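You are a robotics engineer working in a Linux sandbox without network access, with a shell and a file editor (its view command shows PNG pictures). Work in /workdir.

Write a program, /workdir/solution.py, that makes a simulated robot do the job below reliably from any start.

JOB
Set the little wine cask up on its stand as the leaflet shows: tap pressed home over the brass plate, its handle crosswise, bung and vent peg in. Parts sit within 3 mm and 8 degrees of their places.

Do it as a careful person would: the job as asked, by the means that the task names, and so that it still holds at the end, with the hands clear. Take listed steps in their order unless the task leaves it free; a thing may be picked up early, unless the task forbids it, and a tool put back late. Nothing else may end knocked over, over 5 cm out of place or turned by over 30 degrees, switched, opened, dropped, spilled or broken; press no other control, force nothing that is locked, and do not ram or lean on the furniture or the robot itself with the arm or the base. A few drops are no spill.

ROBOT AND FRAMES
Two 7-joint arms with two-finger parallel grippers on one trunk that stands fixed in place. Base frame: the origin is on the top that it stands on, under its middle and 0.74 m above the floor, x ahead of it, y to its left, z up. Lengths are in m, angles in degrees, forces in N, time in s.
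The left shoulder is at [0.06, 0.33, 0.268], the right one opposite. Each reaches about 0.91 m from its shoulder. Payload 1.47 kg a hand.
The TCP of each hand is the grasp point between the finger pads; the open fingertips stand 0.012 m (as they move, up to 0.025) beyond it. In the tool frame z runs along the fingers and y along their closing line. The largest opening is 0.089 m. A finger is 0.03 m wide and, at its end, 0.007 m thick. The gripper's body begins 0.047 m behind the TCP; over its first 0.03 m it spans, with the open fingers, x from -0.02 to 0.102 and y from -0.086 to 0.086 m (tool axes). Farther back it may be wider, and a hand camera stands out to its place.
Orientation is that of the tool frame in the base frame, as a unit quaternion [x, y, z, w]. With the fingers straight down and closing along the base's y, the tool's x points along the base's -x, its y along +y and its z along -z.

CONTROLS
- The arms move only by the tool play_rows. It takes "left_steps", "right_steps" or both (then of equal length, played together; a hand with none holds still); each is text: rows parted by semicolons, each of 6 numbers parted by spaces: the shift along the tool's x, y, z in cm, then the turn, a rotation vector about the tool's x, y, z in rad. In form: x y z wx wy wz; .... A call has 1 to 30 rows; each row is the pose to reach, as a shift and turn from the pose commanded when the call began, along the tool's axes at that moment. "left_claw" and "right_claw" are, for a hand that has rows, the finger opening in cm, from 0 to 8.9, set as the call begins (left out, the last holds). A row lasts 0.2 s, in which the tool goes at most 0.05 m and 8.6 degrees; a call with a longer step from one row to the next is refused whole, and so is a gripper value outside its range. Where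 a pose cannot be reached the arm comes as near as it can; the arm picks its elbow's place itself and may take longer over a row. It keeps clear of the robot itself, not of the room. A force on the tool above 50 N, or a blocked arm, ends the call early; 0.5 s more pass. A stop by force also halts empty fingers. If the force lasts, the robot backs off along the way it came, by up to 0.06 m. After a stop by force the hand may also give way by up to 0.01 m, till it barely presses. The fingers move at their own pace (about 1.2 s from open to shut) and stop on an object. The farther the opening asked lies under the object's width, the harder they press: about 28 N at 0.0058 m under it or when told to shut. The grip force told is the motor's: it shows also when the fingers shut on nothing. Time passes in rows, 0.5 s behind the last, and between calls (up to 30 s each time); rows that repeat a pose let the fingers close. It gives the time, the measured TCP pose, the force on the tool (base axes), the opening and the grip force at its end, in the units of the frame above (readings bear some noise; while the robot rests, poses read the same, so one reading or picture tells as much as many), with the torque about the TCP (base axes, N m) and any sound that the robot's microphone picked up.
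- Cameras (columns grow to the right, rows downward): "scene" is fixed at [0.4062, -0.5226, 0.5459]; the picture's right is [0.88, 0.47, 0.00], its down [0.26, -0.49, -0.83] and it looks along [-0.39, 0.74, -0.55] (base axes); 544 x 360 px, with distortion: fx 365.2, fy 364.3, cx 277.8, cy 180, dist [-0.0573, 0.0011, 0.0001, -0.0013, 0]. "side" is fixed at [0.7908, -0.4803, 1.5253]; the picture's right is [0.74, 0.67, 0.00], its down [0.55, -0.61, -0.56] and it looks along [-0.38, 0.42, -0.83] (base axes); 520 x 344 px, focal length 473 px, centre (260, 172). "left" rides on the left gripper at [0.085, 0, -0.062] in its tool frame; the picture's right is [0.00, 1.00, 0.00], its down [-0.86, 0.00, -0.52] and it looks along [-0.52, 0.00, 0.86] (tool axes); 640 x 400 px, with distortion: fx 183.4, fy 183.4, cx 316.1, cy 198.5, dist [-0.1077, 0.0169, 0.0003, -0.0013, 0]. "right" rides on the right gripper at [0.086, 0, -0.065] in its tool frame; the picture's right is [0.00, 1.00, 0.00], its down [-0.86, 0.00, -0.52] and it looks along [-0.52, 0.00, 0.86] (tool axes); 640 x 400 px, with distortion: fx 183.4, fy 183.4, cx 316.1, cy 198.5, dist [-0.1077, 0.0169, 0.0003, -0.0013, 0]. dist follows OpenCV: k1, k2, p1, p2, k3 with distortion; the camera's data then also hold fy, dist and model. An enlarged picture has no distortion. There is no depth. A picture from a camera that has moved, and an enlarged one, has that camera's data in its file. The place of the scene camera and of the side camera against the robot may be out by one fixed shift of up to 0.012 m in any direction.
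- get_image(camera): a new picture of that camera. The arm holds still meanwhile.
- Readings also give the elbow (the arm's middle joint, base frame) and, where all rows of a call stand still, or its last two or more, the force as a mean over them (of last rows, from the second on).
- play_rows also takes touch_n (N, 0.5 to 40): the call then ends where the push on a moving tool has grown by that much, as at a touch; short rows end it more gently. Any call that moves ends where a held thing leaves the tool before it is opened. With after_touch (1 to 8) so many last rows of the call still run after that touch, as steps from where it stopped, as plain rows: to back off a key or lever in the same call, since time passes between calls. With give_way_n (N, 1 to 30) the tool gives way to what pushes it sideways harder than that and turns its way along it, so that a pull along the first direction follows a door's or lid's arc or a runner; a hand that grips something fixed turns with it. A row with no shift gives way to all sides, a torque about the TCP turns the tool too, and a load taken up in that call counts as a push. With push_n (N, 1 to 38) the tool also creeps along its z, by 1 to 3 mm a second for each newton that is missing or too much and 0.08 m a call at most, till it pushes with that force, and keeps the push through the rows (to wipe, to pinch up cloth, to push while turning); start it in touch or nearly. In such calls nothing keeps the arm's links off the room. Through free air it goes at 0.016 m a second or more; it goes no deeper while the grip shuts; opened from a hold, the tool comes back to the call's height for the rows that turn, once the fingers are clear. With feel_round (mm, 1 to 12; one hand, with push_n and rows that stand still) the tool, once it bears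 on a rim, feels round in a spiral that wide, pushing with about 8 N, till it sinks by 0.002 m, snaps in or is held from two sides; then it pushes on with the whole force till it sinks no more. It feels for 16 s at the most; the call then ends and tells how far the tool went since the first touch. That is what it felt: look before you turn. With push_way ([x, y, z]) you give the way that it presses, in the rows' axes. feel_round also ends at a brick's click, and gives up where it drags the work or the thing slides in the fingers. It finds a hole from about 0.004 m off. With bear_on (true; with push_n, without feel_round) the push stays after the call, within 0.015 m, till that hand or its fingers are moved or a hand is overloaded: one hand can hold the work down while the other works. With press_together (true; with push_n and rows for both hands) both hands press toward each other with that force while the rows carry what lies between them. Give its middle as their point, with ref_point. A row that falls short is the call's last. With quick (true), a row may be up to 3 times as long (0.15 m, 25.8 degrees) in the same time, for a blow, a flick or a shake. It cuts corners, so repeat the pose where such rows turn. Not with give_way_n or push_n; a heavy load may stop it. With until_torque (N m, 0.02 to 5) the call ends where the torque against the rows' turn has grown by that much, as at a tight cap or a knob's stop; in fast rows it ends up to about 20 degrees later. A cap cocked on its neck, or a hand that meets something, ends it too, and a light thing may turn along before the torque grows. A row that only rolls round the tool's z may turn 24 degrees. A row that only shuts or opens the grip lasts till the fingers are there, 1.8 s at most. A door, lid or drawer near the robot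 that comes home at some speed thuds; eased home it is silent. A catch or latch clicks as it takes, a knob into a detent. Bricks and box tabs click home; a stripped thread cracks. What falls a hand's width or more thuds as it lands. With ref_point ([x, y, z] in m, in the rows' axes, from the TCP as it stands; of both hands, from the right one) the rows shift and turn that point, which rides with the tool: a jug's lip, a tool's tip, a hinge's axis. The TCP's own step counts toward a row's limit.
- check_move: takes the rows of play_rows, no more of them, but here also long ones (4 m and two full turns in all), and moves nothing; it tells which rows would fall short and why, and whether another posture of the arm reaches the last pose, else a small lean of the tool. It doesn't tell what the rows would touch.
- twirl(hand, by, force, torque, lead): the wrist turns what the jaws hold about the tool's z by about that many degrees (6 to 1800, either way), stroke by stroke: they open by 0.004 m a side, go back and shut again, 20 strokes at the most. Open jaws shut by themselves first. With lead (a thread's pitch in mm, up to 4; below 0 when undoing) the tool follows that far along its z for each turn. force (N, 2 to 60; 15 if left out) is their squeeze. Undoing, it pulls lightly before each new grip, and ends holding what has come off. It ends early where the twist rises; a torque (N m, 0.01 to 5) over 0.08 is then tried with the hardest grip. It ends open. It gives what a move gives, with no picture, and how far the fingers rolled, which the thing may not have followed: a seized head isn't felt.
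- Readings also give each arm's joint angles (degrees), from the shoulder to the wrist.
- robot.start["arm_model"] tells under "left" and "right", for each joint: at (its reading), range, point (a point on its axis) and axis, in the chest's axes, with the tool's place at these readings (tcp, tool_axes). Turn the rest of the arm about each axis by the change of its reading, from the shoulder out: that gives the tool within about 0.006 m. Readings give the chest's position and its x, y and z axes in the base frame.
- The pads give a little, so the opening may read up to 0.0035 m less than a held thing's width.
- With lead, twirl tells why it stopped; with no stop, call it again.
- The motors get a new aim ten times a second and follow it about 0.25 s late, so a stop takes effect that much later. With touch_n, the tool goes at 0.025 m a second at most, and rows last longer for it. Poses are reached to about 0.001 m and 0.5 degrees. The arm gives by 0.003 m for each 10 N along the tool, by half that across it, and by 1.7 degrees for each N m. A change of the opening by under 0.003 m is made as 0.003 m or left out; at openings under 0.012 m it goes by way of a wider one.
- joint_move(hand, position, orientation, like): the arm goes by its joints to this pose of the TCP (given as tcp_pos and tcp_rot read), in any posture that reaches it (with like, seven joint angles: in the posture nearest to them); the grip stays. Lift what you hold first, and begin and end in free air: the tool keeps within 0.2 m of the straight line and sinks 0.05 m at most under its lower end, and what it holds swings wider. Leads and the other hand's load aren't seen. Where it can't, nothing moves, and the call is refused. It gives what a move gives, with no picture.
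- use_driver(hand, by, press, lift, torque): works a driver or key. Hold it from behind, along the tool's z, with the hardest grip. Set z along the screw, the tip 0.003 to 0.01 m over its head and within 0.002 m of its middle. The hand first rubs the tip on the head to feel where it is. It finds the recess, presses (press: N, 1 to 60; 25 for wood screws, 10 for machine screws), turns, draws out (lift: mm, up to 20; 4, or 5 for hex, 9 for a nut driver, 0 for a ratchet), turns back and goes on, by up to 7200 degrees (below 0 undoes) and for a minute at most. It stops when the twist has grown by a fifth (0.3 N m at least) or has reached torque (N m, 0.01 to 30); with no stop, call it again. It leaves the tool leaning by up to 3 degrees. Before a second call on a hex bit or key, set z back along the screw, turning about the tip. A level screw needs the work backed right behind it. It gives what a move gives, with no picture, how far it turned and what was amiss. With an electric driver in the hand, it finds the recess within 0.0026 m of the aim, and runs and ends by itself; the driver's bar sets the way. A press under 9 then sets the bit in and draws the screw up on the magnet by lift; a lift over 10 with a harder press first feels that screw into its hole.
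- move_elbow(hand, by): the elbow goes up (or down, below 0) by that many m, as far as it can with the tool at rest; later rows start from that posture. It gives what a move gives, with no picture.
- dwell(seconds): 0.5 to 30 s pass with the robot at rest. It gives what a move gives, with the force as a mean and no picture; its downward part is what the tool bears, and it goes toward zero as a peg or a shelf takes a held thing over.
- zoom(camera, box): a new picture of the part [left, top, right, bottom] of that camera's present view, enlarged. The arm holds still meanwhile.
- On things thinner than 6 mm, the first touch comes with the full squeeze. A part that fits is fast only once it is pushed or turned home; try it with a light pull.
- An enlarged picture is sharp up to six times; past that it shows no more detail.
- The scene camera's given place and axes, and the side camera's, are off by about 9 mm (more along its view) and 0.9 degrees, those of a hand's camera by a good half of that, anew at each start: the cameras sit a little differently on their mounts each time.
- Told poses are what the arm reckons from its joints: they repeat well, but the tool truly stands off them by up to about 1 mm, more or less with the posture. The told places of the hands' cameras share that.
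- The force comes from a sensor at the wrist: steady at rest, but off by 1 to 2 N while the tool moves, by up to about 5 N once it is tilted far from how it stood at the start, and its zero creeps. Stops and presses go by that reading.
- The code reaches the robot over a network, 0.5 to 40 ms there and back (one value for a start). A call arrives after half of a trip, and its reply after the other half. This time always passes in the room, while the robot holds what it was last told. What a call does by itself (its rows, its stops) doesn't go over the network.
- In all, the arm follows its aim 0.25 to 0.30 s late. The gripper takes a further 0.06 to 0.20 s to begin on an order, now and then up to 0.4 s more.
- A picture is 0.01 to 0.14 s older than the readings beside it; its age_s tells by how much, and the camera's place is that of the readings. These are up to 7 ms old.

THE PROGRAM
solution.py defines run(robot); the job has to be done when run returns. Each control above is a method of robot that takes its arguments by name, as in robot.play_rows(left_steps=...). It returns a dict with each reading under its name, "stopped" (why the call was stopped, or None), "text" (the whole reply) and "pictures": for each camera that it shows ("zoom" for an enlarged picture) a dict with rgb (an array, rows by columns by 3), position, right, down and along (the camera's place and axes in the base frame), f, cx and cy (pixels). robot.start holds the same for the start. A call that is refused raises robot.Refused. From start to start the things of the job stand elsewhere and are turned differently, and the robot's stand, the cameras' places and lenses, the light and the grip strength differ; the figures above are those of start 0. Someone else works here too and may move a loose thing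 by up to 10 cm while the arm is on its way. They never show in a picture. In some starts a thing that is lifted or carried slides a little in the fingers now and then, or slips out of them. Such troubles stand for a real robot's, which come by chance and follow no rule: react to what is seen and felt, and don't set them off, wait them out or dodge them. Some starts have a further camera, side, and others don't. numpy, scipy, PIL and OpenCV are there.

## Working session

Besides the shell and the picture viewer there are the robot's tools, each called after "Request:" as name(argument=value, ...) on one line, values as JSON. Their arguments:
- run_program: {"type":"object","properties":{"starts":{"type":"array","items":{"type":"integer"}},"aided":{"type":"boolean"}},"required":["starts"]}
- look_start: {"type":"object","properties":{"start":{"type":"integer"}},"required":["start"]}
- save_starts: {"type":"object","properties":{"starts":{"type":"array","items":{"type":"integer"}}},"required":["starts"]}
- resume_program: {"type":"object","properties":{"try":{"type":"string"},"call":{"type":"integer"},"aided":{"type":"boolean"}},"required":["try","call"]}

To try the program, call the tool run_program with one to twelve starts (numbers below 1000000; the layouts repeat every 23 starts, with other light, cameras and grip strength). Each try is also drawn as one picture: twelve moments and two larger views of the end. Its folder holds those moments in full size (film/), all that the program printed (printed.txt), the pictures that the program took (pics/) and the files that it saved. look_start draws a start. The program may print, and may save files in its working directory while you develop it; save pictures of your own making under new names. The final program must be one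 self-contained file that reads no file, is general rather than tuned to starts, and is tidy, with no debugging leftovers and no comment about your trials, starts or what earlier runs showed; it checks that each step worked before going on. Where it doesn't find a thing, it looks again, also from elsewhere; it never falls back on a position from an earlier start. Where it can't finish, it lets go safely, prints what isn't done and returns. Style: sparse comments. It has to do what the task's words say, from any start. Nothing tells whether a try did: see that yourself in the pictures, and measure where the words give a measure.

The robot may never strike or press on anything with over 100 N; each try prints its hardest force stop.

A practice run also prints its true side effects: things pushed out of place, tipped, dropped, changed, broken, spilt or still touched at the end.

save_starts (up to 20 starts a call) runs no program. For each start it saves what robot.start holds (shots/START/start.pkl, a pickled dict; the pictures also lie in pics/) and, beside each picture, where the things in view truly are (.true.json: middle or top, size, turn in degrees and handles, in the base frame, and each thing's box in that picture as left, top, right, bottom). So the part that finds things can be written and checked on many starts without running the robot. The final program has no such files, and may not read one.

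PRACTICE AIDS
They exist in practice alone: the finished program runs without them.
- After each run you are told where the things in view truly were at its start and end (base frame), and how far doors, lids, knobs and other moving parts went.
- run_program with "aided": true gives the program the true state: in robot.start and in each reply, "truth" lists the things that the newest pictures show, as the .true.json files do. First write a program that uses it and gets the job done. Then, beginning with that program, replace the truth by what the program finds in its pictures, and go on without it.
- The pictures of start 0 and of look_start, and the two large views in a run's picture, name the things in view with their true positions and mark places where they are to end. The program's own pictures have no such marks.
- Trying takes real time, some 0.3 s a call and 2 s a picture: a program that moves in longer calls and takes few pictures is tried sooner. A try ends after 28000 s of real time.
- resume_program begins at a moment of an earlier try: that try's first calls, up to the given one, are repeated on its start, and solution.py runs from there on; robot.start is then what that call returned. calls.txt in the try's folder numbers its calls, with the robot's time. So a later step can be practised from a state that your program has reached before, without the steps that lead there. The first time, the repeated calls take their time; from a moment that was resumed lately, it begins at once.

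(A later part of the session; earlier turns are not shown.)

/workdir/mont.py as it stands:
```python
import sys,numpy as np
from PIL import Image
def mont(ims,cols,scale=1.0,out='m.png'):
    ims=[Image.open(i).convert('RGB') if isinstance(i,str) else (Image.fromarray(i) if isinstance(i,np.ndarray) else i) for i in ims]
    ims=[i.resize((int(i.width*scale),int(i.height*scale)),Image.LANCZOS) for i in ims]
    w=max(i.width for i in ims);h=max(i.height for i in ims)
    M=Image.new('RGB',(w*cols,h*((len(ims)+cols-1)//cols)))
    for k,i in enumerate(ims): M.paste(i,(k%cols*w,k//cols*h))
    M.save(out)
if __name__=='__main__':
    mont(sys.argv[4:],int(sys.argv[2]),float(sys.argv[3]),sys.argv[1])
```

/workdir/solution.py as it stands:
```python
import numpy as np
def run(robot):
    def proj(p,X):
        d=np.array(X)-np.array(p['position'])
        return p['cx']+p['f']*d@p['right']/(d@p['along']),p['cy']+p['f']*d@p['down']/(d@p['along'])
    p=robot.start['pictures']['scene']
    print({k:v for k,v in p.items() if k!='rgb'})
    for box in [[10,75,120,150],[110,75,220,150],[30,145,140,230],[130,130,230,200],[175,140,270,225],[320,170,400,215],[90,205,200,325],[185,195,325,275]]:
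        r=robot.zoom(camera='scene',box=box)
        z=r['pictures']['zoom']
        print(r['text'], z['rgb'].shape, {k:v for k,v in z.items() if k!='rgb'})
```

View /workdir/m.png

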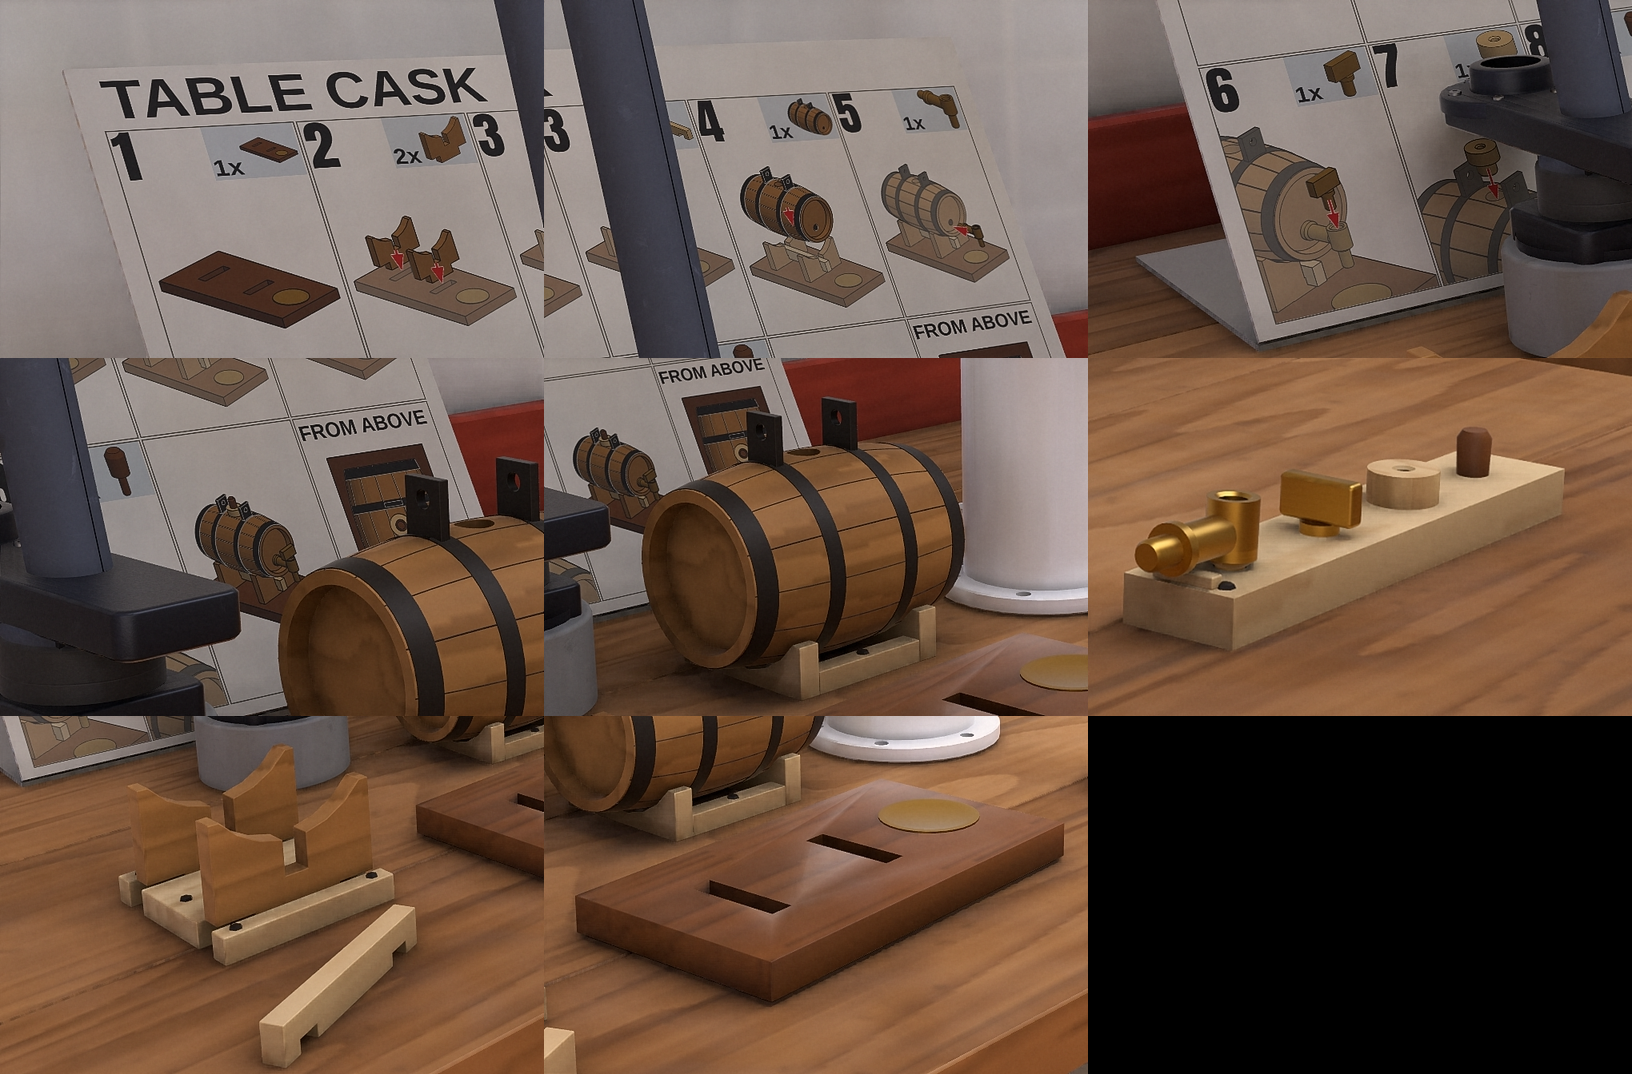

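```bash
cd /workdir; mkdir -p dev; cat > dev/base0.py <<'E'
import numpy as np, cv2, time
from scipy.spatial.transform import Rotation as Rot
np.set_printoptions(precision=4,suppress=True,linewidth=150)
def down(yaw, lean=0.0, roll=0.0):
    """fingers down; yaw = bearing of tool x (camera side)"""
    return (Rot.from_euler('z',yaw,degrees=True)*Rot.from_euler('x',180,degrees=True)*Rot.from_euler('y',lean,degrees=True)*Rot.from_euler('x',roll,degrees=True)).as_matrix()
class Bot:
    def __init__(s,robot):
        s.r=robot; s.last=robot.start
    def pose(s,h):
        return np.array(s.last[h+'_tcp_pos'],float),Rot.from_quat(s.last[h+'_tcp_rot']).as_matrix()
    def rows(s,h,p,R=None,step=0.04,ang=8.0,hold=1):
        p0,R0=s.pose(h)
        if R is None: R=R0
        d=R0.T@(np.array(p)-p0); w=Rot.from_matrix(R0.T@R).as_rotvec()
        n=max(1,int(np.ceil(max(np.linalg.norm(d)/step,np.degrees(np.linalg.norm(w))/ang))))
        return [np.r_[d*100*k/n,w*k/n] for k in list(range(1,n+1))+[n]*hold]
    def txt(s,rows): return ';'.join(' '.join('%.4f'%v for v in r) for r in rows)
    def move(s,h,p,R=None,claw=None,step=0.04,ang=8.0,hold=1,**kw):
        while True:
            rows=s.rows(h,p,R,step,ang,hold)
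            a={h+'_steps':s.txt(rows[:30]),**kw}
            if claw is not None: a[h+'_claw']=claw*100
            s.last=s.r.play_rows(**a)
            if len(rows)<=30+hold or s.last['stopped']: return s.last
    def check(s,h,p,R=None):
        rows=s.rows(h,p,R,10,360,0)
        return s.r.check_move(**{h+'_steps':s.txt(rows)})['text']
    def jm(s,h,p,R,like=None):
        kw={} if like is None else {'like':[float(v) for v in like]}
        s.last=s.r.joint_move(hand=h,position=[float(v) for v in p],orientation=[float(v) for v in Rot.from_matrix(R).as_quat()],**kw)
        return s.last
    def show(s,h,tag=''):
        l=s.last; print(tag,h,l['time'],l[h+'_tcp_pos'],l[h+'_tcp_rot'],'F',l[h+'_ft_force'],'op',l[h+'_opening'],l[h+'_grip_force'],'q',l[h+'_joint angles'],l['stopped'])
    def img(s,c): return s.r.get_image(camera=c)['pictures'][c]
    def zoom_at(s,c,p,X,half):
        d=np.array(X)-np.array(p['position']); z=d@p['along']
        x,y=d@p['right']/z,d@p['down']/z
        k=p.get('dist',[0,0]); r2=x*x+y*y; g=1+k[0]*r2+k[1]*r2*r2
        u,v=p['cx']+p['f']*x*g,p['cy']+p['f']*y*g
        H,W=p['rgb'].shape[:2]; hw=half*p['f']/z; hh=hw*H/W
        return s.r.zoom(camera=c,box=[max(0,u-hw),max(0,v-hh),min(W,u+hw),min(H,v+hh)])['pictures']['zoom']
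E
cat > dev/e1.py <<'E'
def run(robot):
    b=Bot(robot)
    r=b.move('right',[0.25,0.05,0.28],down(180)); print(r['text']); print(list(r['pictures']))
    p=b.img('right')
    for yaw in (0,45,90,135,180,-135,-90,-45):
        for x in (0.175,0.225):
            print('tap',x,yaw,b.check('left',[x,0.345,0.04],down(yaw)))
    r=b.move('right',[0.25,0.05,0.28],down(90)); b.show('right')
    r=b.move('right',[0.25,0.05,0.28],down(10)); b.show('right')
    p=b.img('right')
    r=b.move('right',[0.17,0.10,0.26],down(10,-35)); b.show('right')
    p=b.img('right')
E
cat dev/base0.py dev/e1.py > solution.py
```

```text
(no output)
```

Request:
run_program(starts=[6])

```text
start 6: the program ran to its end; ended at 10 s after 23 calls; force stops 0; side effects: none; picture: runs/004_start6/film.png
truly, at the start (base frame, m): cask stand base middle [0.22, 0.105, 0.01], turned 94.0 degrees; cask saddle middle [0.21, -0.12, 0.034], turned 90.0 degrees; cask saddle middle [0.14, -0.12, 0.034], turned 90.0 degrees; notched rail middle [0.297, -0.148, 0.01], turned 115.0 degrees; little wine cask middle [0.06, 0.15, 0.07], turned -180.0 degrees; tap handle middle [0.225, 0.42, 0.02], turned -180.0 degrees; wooden bung middle [0.225, 0.475, 0.018], turned 90.0 degrees; vent peg middle [0.225, 0.525, 0.019], turned 90.0 degrees; brass tap middle [0.225, 0.345, 0.022], turned -180.0 degrees
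truly, at the end (base frame, m): cask stand base middle [0.22, 0.105, 0.01], turned 94.0 degrees; cask saddle middle [0.21, -0.12, 0.034], turned 90.0 degrees; cask saddle middle [0.14, -0.12, 0.034], turned 90.0 degrees; notched rail middle [0.297, -0.148, 0.01], turned 115.0 degrees; little wine cask middle [0.06, 0.15, 0.07], turned -180.0 degrees; tap handle middle [0.225, 0.42, 0.02], turned -180.0 degrees; wooden bung middle [0.225, 0.475, 0.018], turned 90.0 degrees; vent peg middle [0.225, 0.525, 0.019], turned 90.0 degrees; brass tap middle [0.225, 0.345, 0.022], turned -180.0 degrees; leaflet middle [-0.171, 0.084, 0.133], turned 86.0 degrees
hand would fall short: row 1 (row 1: joint 2, 4 at its end (1 is at the shoulder); short by 0.065 m and 12.0 degrees; another posture of the arm reaches the last pose)
tap 0.175 135 left hand would fall short: row 1 (row 1: the arm would meet the robot's body; short by 0.136 m and 13.0 degrees; no clear posture reaches the last pose from here)
tap 0.225 135 left hand would fall short: row 1 (row 1: joint 2, 4 at its end (1 is at the shoulder); short by 0.059 m and 6.0 degrees; another posture of the arm reaches the last pose)
tap 0.175 180 left hand would fall short: row 1 (row 1: joint 2, 4, 7 at its end (1 is at the shoulder); short by 0.119 m and 0.0 degrees; no clear posture reaches the last pose from here)
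tap 0.225 180 left hand would fall short: row 1 (row 1: joint 4, 7 at its end (1 is at the shoulder); short by 0.111 m and 0.0 degrees; no clear posture reaches the last pose from here; it does with the tool turned by [-11.0, 11.0, 0.0] degrees about the base axes)
tap 0.175 -135 left hand would fall short: row 1 (row 1: the arm would meet the robot's body; short by 0.156 m and 16.0 degrees; no clear posture reaches the last pose from here)
tap 0.225 -135 left hand would fall short: row 1 (row 1: the arm would meet the robot's body; short by 0.14 m and 13.0 degrees; another posture of the arm reaches the last pose)
tap 0.175 -90 left hand would fall short: row 1 (row 1: the arm would meet the robot's body; short by 0.171 m and 34.0 degrees; no clear posture reaches the last pose from here)
tap 0.225 -90 left hand would fall short: row 1 (row 1: the arm would meet the robot's body; short by 0.157 m and 30.0 degrees; another posture of the arm reaches the last pose)
tap 0.175 -45 left hand would fall short: row 1 (row 1: the arm would meet the other arm; short by 0.177 m and 53.0 degrees; no clear posture reaches the last pose from here)
tap 0.225 -45 left hand would fall short: row 1 (row 1: the arm would meet the robot's body; short by 0.187 m and 54.0 degrees; another posture of the arm reaches the last pose)
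 right 4.9 [0.25, 0.0503, 0.28] [0.707, 0.707, -0.001, -0.001] F [-0.3, -0.1, 0.1] op 0.0888 0.0 q [43.1, -10.7, 18.7, 119.2, 3.7, 71.1, -29.6] None
 right 7.8 [0.2505, 0.0497, 0.2801] [0.996, 0.087, 0.0, -0.002] F [-0.1, -0.3, -0.1] op 0.0888 0.2 q [35.4, -11.5, 25.6, 119.4, 5.4, 71.0, 48.8] None
 right 9.7 [0.1696, 0.1005, 0.26] [0.951, 0.085, -0.296, 0.028] F [0.3, 1.3, -1.0] op 0.0888 0.0 q [36.8, 10.9, 27.0, 102.2, 22.4, 89.8, 49.6] None
```

```bash
cd /workdir; head -c 3500 runs/004_start6/printed.txt; ls runs/004_start6/pics/*.png; python3 mont.py m.png 2 1.2 $(ls runs/004_start6/pics/*right.png | tail -n 4)
```

```text
time: 1.6
left_tcp_pos: [0.0683, 0.7304, 0.2606]
left_tcp_rot: [0.0, 1.0, 0.0, -0.001]
left_ft_force: [-0.1, 0.0, 0.0]
left_wrist_torque: [0.0, -0.02, 0.0]
left_opening: 0.0888
left_grip_force: 0.0
left_joint angles: [-87.9, -14.4, -0.8, 126.5, -0.3, 67.8, 91.4]
left_elbow: [0.058, 0.3081, 0.5649]
right_tcp_pos: [0.2496, 0.0492, 0.2798]
right_tcp_rot: [0.0, 1.0, 0.0, 0.001]
right_ft_force: [-0.1, 0.1, -0.1]
right_wrist_torque: [0.0, -0.02, 0.01]
right_opening: 0.0888
right_grip_force: 0.1
right_joint angles: [51.3, -10.6, 11.2, 119.5, 2.1, 70.8, -118.4]
right_elbow: [0.05, -0.3261, 0.5661]
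right joints allow a turn about the tool's z of: [300.0, -60.0]
chest position: [0.0, -0.0001, 0.2682]
chest axes: [[1.0, 0.0, 0.0], [0.0, 1.0, 0.0], [0.0, 0.0, 1.0]]
[]
tap 0.175 0 left hand would fall short: row 1 (row 1: the arm would meet the other arm; short by 0.22 m and 87.0 degrees; no clear posture reaches the last pose from here; it does with the tool turned by [-11.0, 11.0, 0.0] degrees about the base axes)
tap 0.225 0 left hand would fall short: row 1 (row 1: the arm would meet the other arm; short by 0.233 m and 89.0 degrees; another posture of the arm reaches the last pose)
tap 0.175 45 left hand would fall short: row 1 (row 1: joint 2, 4 at its end (1 is at the shoulder); short by 0.115 m and 33.0 degrees; no clear posture reaches the last pose from here)
tap 0.225 45 left hand would fall short: row 1 (row 1: joint 2, 4 at its end (1 is at the shoulder); short by 0.059 m and 16.0 degrees; another posture of the arm reaches the last pose)
tap 0.175 90 left hand would fall short: row 1 (row 1: joint 2, 4 at its end (1 is at the shoulder); short by 0.115 m and 22.0 degrees; no clear posture reaches the last pose from here)
tap 0.225 90 left hand would fall short: row 1 (row 1: joint 2, 4 at its end (1 is at the shoulder); short by 0.065 m and 12.0 degrees; another posture of the arm reaches the last pose)
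tap 0.175 135 left hand would fall short: row 1 (row 1: the arm would meet the robot's body; short by 0.136 m and 13.0 degrees; no clear posture reaches the last pose from here)
tap 0.225 135 left hand would fall short: row 1 (row 1: joint 2, 4 at its end (1 is at the shoulder); short by 0.059 m and 6.0 degrees; another posture of the arm reaches the last pose)
tap 0.175 180 left hand would fall short: row 1 (row 1: joint 2, 4, 7 at its end (1 is at the shoulder); short by 0.119 m and 0.0 degrees; no clear posture reaches the last pose from here)
tap 0.225 180 left hand would fall short: row 1 (row 1: joint 4, 7 at its end (1 is at the shoulder); short by 0.111 m and 0.0 degrees; no clear posture reaches the last pose from here; it does with the tool turned by [-11.0, 11.0, 0.0] degrees about the base axes)
tap 0.175 -135 left hand would fall short: row 1 (row 1: the arm would meet the robot's body; short by 0.156 m and 16.0 degrees; no clear posture reaches the last pose from here)
tap 0.225 -135 left hand would fall short: row 1 (row 1: the arm would meet the robot's body; short by 0.14 m and 13.0 degrees; another posture of the arm reaches the last pose)
tap 0.175 -90 left hand would fall short: row 1 (row 1: the arm would meet the robot's body; short by 0.171 m and 34.0 degrees; no clear posture reaches the last pose from here)
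tap 0.225 -90 left hand would fall short: row 1 (row 1: the arm would meet the robot's body; short by 0.157 m and 30.0 degrees; another posture of the arm reaches the last pose)
tap 0.175 -45 left hand would faruns/004_start6/pics/000_left.png
runs/004_start6/pics/000_right.png
runs/004_start6/pics/000_scene.png
runs/004_start6/pics/000_side.png
runs/004_start6/pics/002_right.png
runs/004_start6/pics/022_right.png
runs/004_start6/pics/024_right.png
```

View /workdir/m.png

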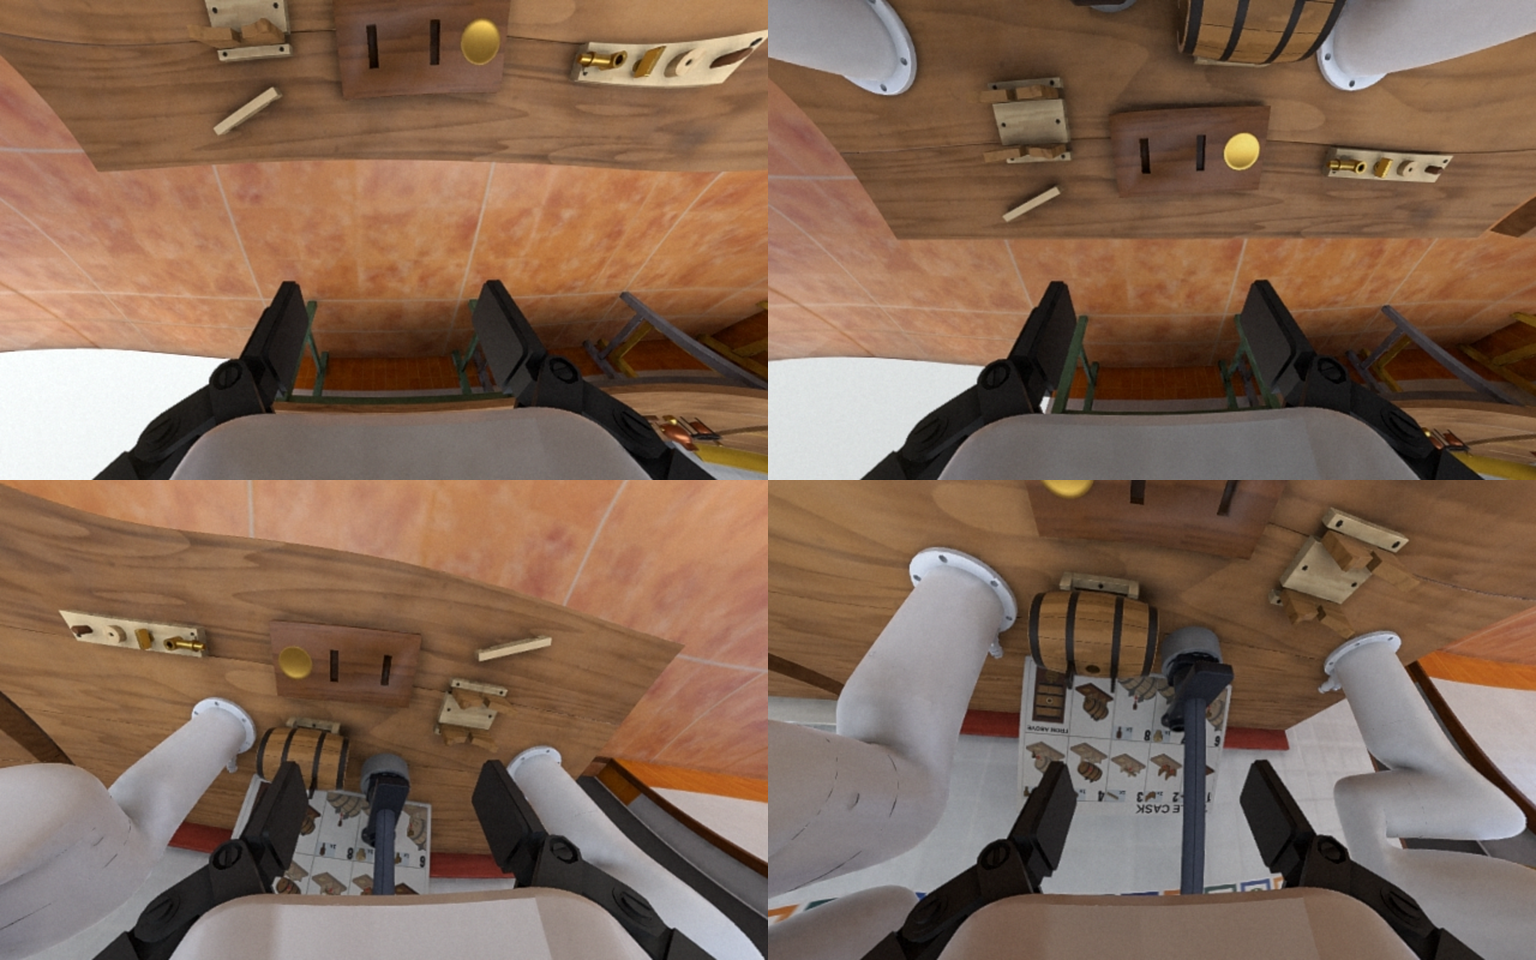

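```bash
cd /workdir; cat > dev/e1.py <<'E'
def run(robot):
    b=Bot(robot)
    r=b.move('right',[0.25,0.05,0.28],down(90))
    r=b.move('right',[0.17,0.10,0.26],down(10,-35))
    p=b.img('right')
    for box in ([205,140,305,205],[205,195,305,270],[275,195,375,270],[275,150,375,215]):
        robot.zoom(camera='right',box=box)
    r=b.move('right',[0.08,0.16,0.25],down(0,-25)); b.show('right')
    p=b.img('right')
    for X in ([-0.15,0.21,0.07],[-0.15,0.14,0.07],[-0.19,0.1,0.17],[-0.15,0.06,0.07]):
        b.zoom_at('right',p,X,0.09)
E
cat dev/base0.py dev/e1.py > solution.py
```

```text
(no output)
```

Request:
run_program(starts=[6])

```text
start 6: the program ran to its end; ended at 8 s after 13 calls; force stops 0; side effects: none; picture: runs/005_start6/film.png
truly, at the start (base frame, m): cask stand base middle [0.22, 0.105, 0.01], turned 94.0 degrees; cask saddle middle [0.21, -0.12, 0.034], turned 90.0 degrees; cask saddle middle [0.14, -0.12, 0.034], turned 90.0 degrees; notched rail middle [0.297, -0.148, 0.01], turned 115.0 degrees; little wine cask middle [0.06, 0.15, 0.07], turned -180.0 degrees; tap handle middle [0.225, 0.42, 0.02], turned -180.0 degrees; wooden bung middle [0.225, 0.475, 0.018], turned 90.0 degrees; vent peg middle [0.225, 0.525, 0.019], turned 90.0 degrees; brass tap middle [0.225, 0.345, 0.022], turned -180.0 degrees
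truly, at the end (base frame, m): cask stand base middle [0.22, 0.105, 0.01], turned 94.0 degrees; cask saddle middle [0.21, -0.12, 0.034], turned 90.0 degrees; cask saddle middle [0.14, -0.12, 0.034], turned 90.0 degrees; notched rail middle [0.297, -0.148, 0.01], turned 115.0 degrees; little wine cask middle [0.06, 0.15, 0.07], turned -180.0 degrees; tap handle middle [0.225, 0.42, 0.02], turned -180.0 degrees; wooden bung middle [0.225, 0.475, 0.018], turned 90.0 degrees; vent peg middle [0.225, 0.525, 0.019], turned 90.0 degrees; brass tap middle [0.225, 0.345, 0.022], turned -180.0 degrees; leaflet middle [-0.171, 0.084, 0.133], turned 86.0 degrees
 right 7.6 [0.0794, 0.1596, 0.2498] [0.976, 0.001, -0.216, 0.0] F [0.3, 0.9, -0.8] op 0.0888 0.0 q [56.8, 7.0, 21.2, 107.4, 22.9, 72.9, 69.8] None
```

```bash
cd /workdir; python3 -c "
from mont import *
import glob
fs=sorted(glob.glob('runs/005_start6/pics/*zoom.png'))
mont([Image.open(f).rotate(180) for f in fs[:2]+fs[3:7]],3,0.9)"
```

```text
(no output)
```

View /workdir/m.png

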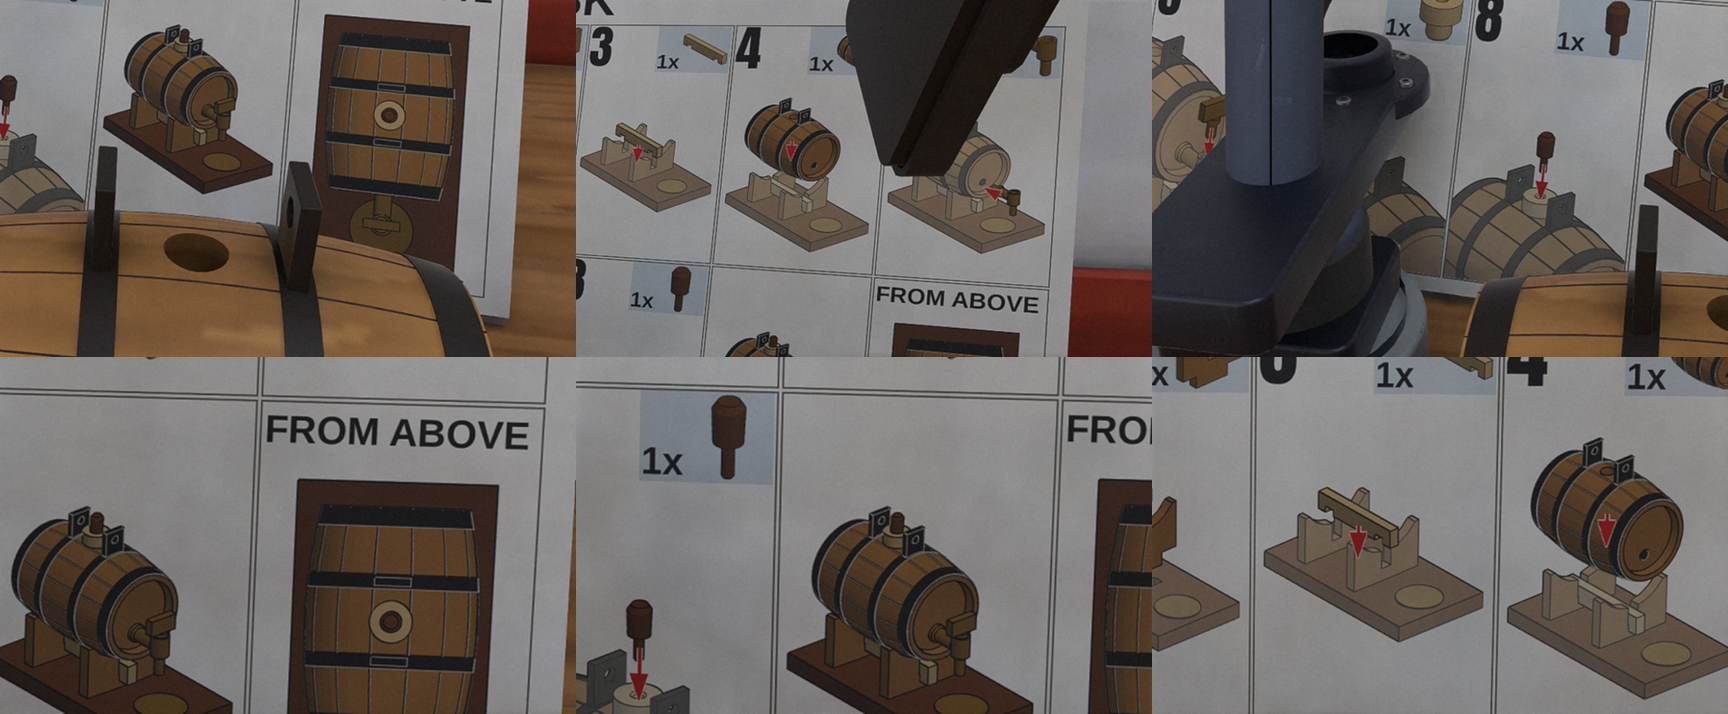

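```bash
cd /workdir; cat > dev/kin.py <<'E'
import numpy as np,pickle
from scipy.spatial.transform import Rotation as Rot
from base0 import down
st=pickle.load(open('/workdir/shots/6/start.pkl','rb'))
def rodr(a,t):
    K=np.array([[0,-a[2],a[1]],[a[2],0,-a[0]],[-a[1],a[0],0]])
    return np.eye(3)+np.sin(t)*K+(1-np.cos(t))*K@K
class Chain:
    def __init__(s,m,chest):
        s.at=np.array(m['at']);s.rng=np.array(m['range']);s.pt=np.array(m['point'])+chest
        s.ax=np.array(m['axis']);s.ax/=np.linalg.norm(s.ax,axis=1)[:,None]
        s.tcp=np.array(m['tcp'])+chest; s.R=Rot.from_matrix(np.array(m['tool_axes']).T).as_matrix()
    def fk(s,q):
        R=np.eye(3);t=np.zeros(3);P=[];A=[]
        for i in range(7):
            p=R@s.pt[i]+t;a=R@s.ax[i];P.append(p);A.append(a)
            M=rodr(a,np.radians(q[i]-s.at[i]));R=M@R;t=M@(t-p)+p
        return R@s.tcp+t,R@s.R,np.array(P),np.array(A)
    def ik(s,p,R,q,it=100):
        q=np.array(q,float)
        for _ in range(it):
            x,Rx,P,A=s.fk(q)
            e=np.r_[p-x,0.3*Rot.from_matrix(R@Rx.T).as_rotvec()]
            if np.linalg.norm(e)<1e-4: return q,True
            J=np.vstack([np.cross(A,x-P).T,0.3*A.T])
            for _ in range(2):
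                dq=np.degrees(J.T@np.linalg.solve(J@J.T+1e-4*np.eye(6),e))
                bad=((q<=s.rng[:,0]+1e-6)&(dq<0))|((q>=s.rng[:,1]-1e-6)&(dq>0))
                if not bad.any(): break
                J[:,bad]=0
            dq*=min(1,20/max(1e-9,abs(dq).max()))
            q=np.clip(q+dq,s.rng[:,0],s.rng[:,1])
        return q,False
L=Chain(st['arm_model']['left'],np.array(st['chest position']));Rr=Chain(st['arm_model']['right'],np.array(st['chest position']))
if __name__=='__main__':
    for q in ([0,0,0,0,0,0,0],[0,0,0,180,0,0,0],[0,0,0,90,0,90,0]):
      for C in (L,Rr):
        x,R,P,A=C.fk(q);print(q,x,R[:,0],R[:,2]);print(np.c_[P-P[0],A])
E
cd dev; python3 kin.py
```

```text
[0, 0, 0, 0, 0, 0, 0] [-0.041   0.3299  1.1507] [-1.     -0.0001  0.0001] [ 0.0001 -0.0001  1.    ]
[[ 0.      0.      0.      0.      0.     -1.    ]
 [ 0.      0.      0.     -0.      1.      0.    ]
 [ 0.      0.      0.2931  0.     -0.     -1.    ]
 [ 0.0525 -0.0001  0.293   0.      1.      0.    ]
 [-0.025  -0.0001  0.6356 -0.0001  0.0001 -1.    ]
 [-0.025  -0.0001  0.6356 -0.      1.      0.    ]
 [-0.101  -0.      0.7327 -0.0001  0.0001 -1.    ]]
[0, 0, 0, 0, 0, 0, 0] [-0.041  -0.3301  1.1505] [-1.      0.0001 -0.0001] [-0.0001  0.      1.    ]
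[[ 0.      0.      0.      0.      0.      1.    ]
 [ 0.      0.      0.     -0.      1.      0.    ]
 [ 0.      0.      0.293  -0.0001  0.      1.    ]
 [ 0.0525  0.0001  0.293  -0.      1.     -0.    ]
 [-0.025   0.      0.6355  0.      0.0001  1.    ]
 [-0.025   0.      0.6355  0.      1.     -0.0001]
 [-0.101   0.      0.7325 -0.0001  0.      1.    ]]
[0, 0, 0, 180, 0, 0, 0] [ 0.2659  0.3299 -0.0282] [ 1.     -0.0002 -0.0001] [-0.0001 -0.     -1.    ]
[[ 0.      0.      0.      0.      0.     -1.    ]
 [ 0.      0.      0.     -0.      1.      0.    ]
 [ 0.      0.      0.2931  0.     -0.     -1.    ]
 [ 0.0525 -0.0001  0.293   0.      1.      0.    ]
 [ 0.13   -0.     -0.0495  0.0001  0.      1.    ]
 [ 0.13   -0.     -0.0495  0.0001  1.      0.    ]
 [ 0.206   0.     -0.1466  0.0001  0.      1.    ]]
[0, 0, 0, 180, 0, 0, 0] [ 0.266  -0.3301 -0.0281] [1.     0.0001 0.0001] [ 0.0001 -0.0001 -1.    ]
[[ 0.      0.      0.      0.      0.      1.    ]
 [ 0.      0.      0.     -0.      1.      0.    ]
 [ 0.      0.      0.293  -0.0001  0.      1.    ]
 [ 0.0525  0.0001  0.293  -0.      1.     -0.    ]
 [ 0.13   -0.     -0.0495 -0.     -0.     -1.    ]
 [ 0.13   -0.     -0.0495 -0.      1.     -0.    ]
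 [ 0.206  -0.     -0.1465  0.0001 -0.0001 -1.    ]]
[0, 0, 0, 90, 0, 90, 0] [0.531  0.3299 0.3919] [ 1.     -0.0001 -0.0001] [-0.0001  0.     -1.    ]
[[ 0.      0.      0.      0.      0.     -1.    ]
 [ 0.      0.      0.     -0.      1.      0.    ]
 [ 0.      0.      0.2931  0.     -0.     -1.    ]
 [ 0.0525 -0.0001  0.293   0.      1.      0.    ]
 [ 0.3951 -0.0001  0.3706 -1.      0.0001  0.0001]
 [ 0.3951 -0.0001  0.3706  0.      1.      0.0001]
 [ 0.471  -0.      0.2735  0.0001 -0.      1.    ]]
[0, 0, 0, 90, 0, 90, 0] [ 0.531  -0.3301  0.392 ] [1.     0.0001 0.0001] [ 0.0001 -0.0001 -1.    ]
[[ 0.      0.      0.      0.      0.      1.    ]
 [ 0.      0.      0.     -0.      1.      0.    ]
 [ 0.      0.      0.293  -0.0001  0.      1.    ]
 [ 0.0525  0.0001  0.293  -0.      1.     -0.    ]
 [ 0.395   0.      0.3705  1.      0.     -0.    ]
 [ 0.395   0.      0.3705 -0.      1.     -0.0001]
 [ 0.471   0.      0.2736  0.0001 -0.0001 -1.    ]]
```

```bash
cd /workdir; cat > dev/e1.py <<'E'
def run(robot):
    b=Bot(robot)
    def view(X,yaw,z,back,lean=0,targets=(),h='right'):
        R=down(yaw,lean); c=np.array([np.cos(np.radians(yaw)),np.sin(np.radians(yaw)),0])
        p=np.array([X[0],X[1],z])+c*back
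        b.move(h,p,R,hold=2); b.show(h)
        im=b.img(h)
        for T,half in targets: b.zoom_at(h,im,T,half)
    S1=[0.21,-0.12,0.034];S2=[0.14,-0.12,0.034];RL=[0.297,-0.148,0.01];B=[0.22,0.105,0.02];C=[0.06,0.15,0.08]
    tg=[(S1,0.075),(S2,0.075),(RL,0.08),([0.22,0.07,0.02],0.09)]
    for yaw in (180,135,90,45,0,-45,-90):
        view([0.22,-0.06],yaw,0.13,0.0,0,tg if yaw in(180,90,0,-90) else tg[:1]+tg[3:])
    view(S1,0,0.09,0.03,-25,[(S1,0.075),(S2,0.075)])
    view([0.34,-0.148],25,0.06,0.0,-35,[(RL,0.08),(S1,0.075)])
    b.move('right',[0.25,0.0,0.2],down(0))
    view([0.22,0.105],0,0.10,-0.05,0,[([0.222,0.05,0.02],0.04),([0.218,0.11,0.02],0.04),([0.215,0.17,0.02],0.06),(B,0.15)])
    view([0.19,0.15],0,0.14,0,-25,[(C,0.11),([0.06,0.15,0.12],0.05)])
    view([0.19,0.15],0,0.2,0,0)
    view([0.06,0.15],0,0.2,-0.02,0,[(C,0.11),([0.06,0.15,0.12],0.05)])
    view([0.2,0.2],30,0.2,0,0)
    view([0.17,0.22],45,0.12,0,-10,[([0.06,0.22,0.05],0.06),(C,0.11)])
    view([0.25,0.2],30,0.2,0,0)
    view([0.25,0.33],0,0.09,0,0,[([0.225,0.345,0.03],0.04),([0.225,0.42,0.03],0.04)])
    view([0.25,0.33],90,0.09,0,0,[([0.225,0.345,0.03],0.04),([0.225,0.42,0.03],0.04),([0.225,0.475,0.02],0.04),([0.225,0.525,0.03],0.04)])
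E
cat dev/base0.py dev/e1.py > solution.py
```

```text
(no output)
```

Request:
run_program(starts=[6])

```text
start 6: the program crashed; ended at 35 s after 79 calls; force stops 0; side effects: none; picture: runs/006_start6/film.png
truly, at the start (base frame, m): cask stand base middle [0.22, 0.105, 0.01], turned 94.0 degrees; cask saddle middle [0.21, -0.12, 0.034], turned 90.0 degrees; cask saddle middle [0.14, -0.12, 0.034], turned 90.0 degrees; notched rail middle [0.297, -0.148, 0.01], turned 115.0 degrees; little wine cask middle [0.06, 0.15, 0.07], turned -180.0 degrees; tap handle middle [0.225, 0.42, 0.02], turned -180.0 degrees; wooden bung middle [0.225, 0.475, 0.018], turned 90.0 degrees; vent peg middle [0.225, 0.525, 0.019], turned 90.0 degrees; brass tap middle [0.225, 0.345, 0.022], turned -180.0 degrees
truly, at the end (base frame, m): cask stand base middle [0.22, 0.105, 0.01], turned 94.0 degrees; cask saddle middle [0.21, -0.12, 0.034], turned 90.0 degrees; cask saddle middle [0.14, -0.12, 0.034], turned 90.0 degrees; notched rail middle [0.297, -0.148, 0.01], turned 115.0 degrees; little wine cask middle [0.06, 0.15, 0.07], turned -180.0 degrees; tap handle middle [0.225, 0.42, 0.02], turned -180.0 degrees; wooden bung middle [0.225, 0.475, 0.018], turned 90.0 degrees; vent peg middle [0.225, 0.525, 0.019], turned 90.0 degrees; brass tap middle [0.225, 0.345, 0.022], turned -180.0 degrees; leaflet middle [-0.171, 0.084, 0.133], turned 86.0 degrees
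 0.0, 0.0] F [-0.1, -0.3, 0.2] op 0.0888 0.1 q [18.4, 13.6, 58.2, 130.8, -16.9, 43.2, 88.3] None
 right 26.6 [0.1904, 0.1492, 0.1401] [0.976, 0.002, -0.216, -0.003] F [0.2, 0.9, -0.8] op 0.0888 0.2 q [13.4, 31.2, 59.4, 110.4, -3.3, 61.1, 72.3] None
 right 28.4 [0.1898, 0.1501, 0.2001] [1.0, -0.001, -0.002, 0.002] F [-0.3, -0.1, 0.2] op 0.0888 0.1 q [19.1, 13.0, 59.4, 113.0, -12.5, 61.1, 84.2] None
 right 30.2 [0.0398, 0.15, 0.1993] [1.0, -0.002, 0.001, -0.002] F [0.0, -0.2, 0.2] op 0.0888 0.0 q [29.9, 8.2, 64.9, 117.5, -8.9, 59.2, 99.3] None
 right 31.4 [0.1162, 0.1743, 0.1994] [0.993, 0.122, 0.0, -0.001] F [-0.1, -0.1, 0.2] op 0.0888 0.0 q [25.8, 17.5, 63.3, 110.9, -17.6, 62.1, 82.5] None
 right 32.2 [0.1157, 0.1741, 0.1994] [0.993, 0.121, 0.001, -0.001] F [-0.2, -0.2, 0.2] op 0.0888 0.0 q [25.8, 17.3, 63.3, 111.0, -17.6, 62.0, 82.6] None
 right 33.0 [0.1157, 0.1741, 0.1994] [0.993, 0.121, 0.001, -0.002] F [-0.2, -0.1, 0.2] op 0.0888 0.1 q [25.8, 17.3, 63.3, 111.0, -17.6, 62.0, 82.6] None
 right 33.7 [0.1157, 0.1741, 0.1994] [0.993, 0.121, 0.001, -0.002] F [-0.3, -0.2, 0.1] op 0.0888 0.1 q [25.8, 17.3, 63.3, 111.0, -17.6, 62.0, 82.6] None
 right 34.5 [0.1157, 0.1741, 0.1994] [0.993, 0.121, 0.001, -0.002] F [-0.2, -0.2, 0.2] op 0.0888 0.1 q [25.8, 17.3, 63.3, 111.0, -17.6, 62.0, 82.6] None
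Traceback (most recent call last):
  File "solution.py", line 66, in run
    view([0.25,0.33],90,0.09,0,0,[([0.225,0.345,0.03],0.04),([0.225,0.42,0.03],0.04),([0.225,0.475,0.02],0.04),([0.225,0.525,0.03],0.04)])
    ~~~~^^^^^^^^^^^^^^^^^^^^^^^^^^^^^^^^^^^^^^^^^^^^^^^^^^^^^^^^^^^^^^^^^^^^^^^^^^^^^^^^^^^^^^^^^^^^^^^^^^^^^^^^^^^^^^^^^^^^^^^^^^^^^^^^^^
  File "solution.py", line 50, in view
    for T,half in targets: b.zoom_at(h,im,T,half)
                           ~~~~~~~~~^^^^^^^^^^^^^
  File "solution.py", line 42, in zoom_at
    return s.r.zoom(camera=c,box=[max(0,u-hw),max(0,v-hh),min(W,u+hw),min(H,v+hh)])['pictures']['zoom']
           ~~~~~~~~^^^^^^^^^^^^^^^^^^^^^^^^^^^^^^^^^^^^^^^^^^^^^^^^^^^^^^^^^^^^^^^^
Refused: -31.353190438628346 is not a number from 0 to 640
```

```bash
cd /workdir; grep right runs/006_start6/printed.txt | head -14 | cut -c1-170; ls runs/006_start6/pics/*zoom.png | xargs -n1 basename | tr '\n' ' '; python3 -c "
from mont import *
import glob
fs=sorted(glob.glob('runs/006_start6/pics/*zoom.png'))
mont([fs[i] for i in (0,6,12,22,23,24,25,26,27,29,30,33)],3,0.9)"
```

```text
 right 2.4 [0.2203, -0.0607, 0.1296] [0.0, 1.0, 0.0, 0.0] F [0.0, 0.0, 0.1] op 0.0888 0.0 q [50.4, -22.6, 9.1, 156.4, 4.9, 46.0, -124.6] None
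 right 4.6 [0.2196, -0.0597, 0.1299] [0.382, 0.924, -0.001, -0.001] F [-0.2, -0.1, 0.5] op 0.0888 0.0 q [43.1, -23.1, 16.8, 156.1, 9.0, 46.5, -82.8] None
 right 6.8 [0.2204, -0.0598, 0.1304] [0.707, 0.707, 0.002, 0.0] F [-0.3, -0.1, 0.0] op 0.0888 0.1 q [35.6, -24.4, 24.5, 156.1, 13.6, 46.8, -41.2] None
 right 9.0 [0.2201, -0.0604, 0.1293] [0.923, 0.384, 0.001, 0.001] F [-0.3, -0.3, 0.1] op 0.0888 0.1 q [27.7, -25.9, 32.5, 155.9, 18.4, 47.8, -0.1] None
 right 11.2 [0.2196, -0.0598, 0.1306] [1.0, -0.002, 0.0, 0.0] F [-0.2, -0.2, 0.1] op 0.0888 0.1 q [19.7, -28.7, 40.7, 155.3, 24.1, 49.8, 40.8] None
 right 13.4 [0.2201, -0.0594, 0.1301] [0.923, -0.384, -0.001, 0.0] F [0.1, -0.2, 0.2] op 0.0888 0.0 q [11.4, -32.2, 48.8, 154.6, 30.6, 52.2, 80.6] None
 right 15.7 [0.2205, -0.0605, 0.1296] [0.708, -0.707, -0.001, 0.0] F [-0.3, -0.2, 0.1] op 0.0888 0.0 q [2.6, -38.6, 56.7, 154.0, 38.9, 56.5, 118.5] None
 right 19.1 [0.2395, -0.1205, 0.0903] [0.977, 0.001, -0.215, 0.0] F [0.0, 0.8, -0.7] op 0.0888 0.1 q [7.5, -9.3, 31.1, 149.7, 22.5, 60.7, 22.2] None
 right 20.9 [0.3402, -0.148, 0.0597] [0.93, 0.206, -0.296, 0.067] F [0.3, 1.2, -1.3] op 0.0888 0.1 q [5.4, 20.7, 26.4, 123.8, -4.6, 72.9, 10.9] None
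 right 24.8 [0.1698, 0.1059, 0.1003] [1.0, 0.0, 0.0, 0.0] F [-0.1, -0.3, 0.2] op 0.0888 0.1 q [18.4, 13.6, 58.2, 130.8, -16.9, 43.2, 88.3] None
 right 26.6 [0.1904, 0.1492, 0.1401] [0.976, 0.002, -0.216, -0.003] F [0.2, 0.9, -0.8] op 0.0888 0.2 q [13.4, 31.2, 59.4, 110.4, -3.3, 61.1, 72.3] None
 right 28.4 [0.1898, 0.1501, 0.2001] [1.0, -0.001, -0.002, 0.002] F [-0.3, -0.1, 0.2] op 0.0888 0.1 q [19.1, 13.0, 59.4, 113.0, -12.5, 61.1, 84.2] None
 right 30.2 [0.0398, 0.15, 0.1993] [1.0, -0.002, 0.001, -0.002] F [0.0, -0.2, 0.2] op 0.0888 0.0 q [29.9, 8.2, 64.9, 117.5, -8.9, 59.2, 99.3] None
 right 31.4 [0.1162, 0.1743, 0.1994] [0.993, 0.122, 0.0, -0.001] F [-0.1, -0.1, 0.2] op 0.0888 0.0 q [25.8, 17.5, 63.3, 110.9, -17.6, 62.1, 82.5] None
003_zoom.png 004_zoom.png 005_zoom.png 006_zoom.png 009_zoom.png 010_zoom.png 014_zoom.png 015_zoom.png 016_zoom.png 017_zoom.png 020_zoom.png 021_zoom.png 024_zoom.png 025_zoom.png 026_zoom.png 027_zoom.png 031_zoom.png 032_zoom.png 035_zoom.png 036_zoom.png 037_zoom.png 038_zoom.png 042_zoom.png 043_zoom.png 046_zoom.png 047_zoom.png 052_zoom.png 053_zoom.png 054_zoom.png 055_zoom.png 058_zoom.png 059_zoom.png 065_zoom.png 066_zoom.png 071_zoom.png 072_zoom.png 077_zoom.png 078_zoom.png 081_zoom.png 082_zoom.png 083_zoom.png 
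```

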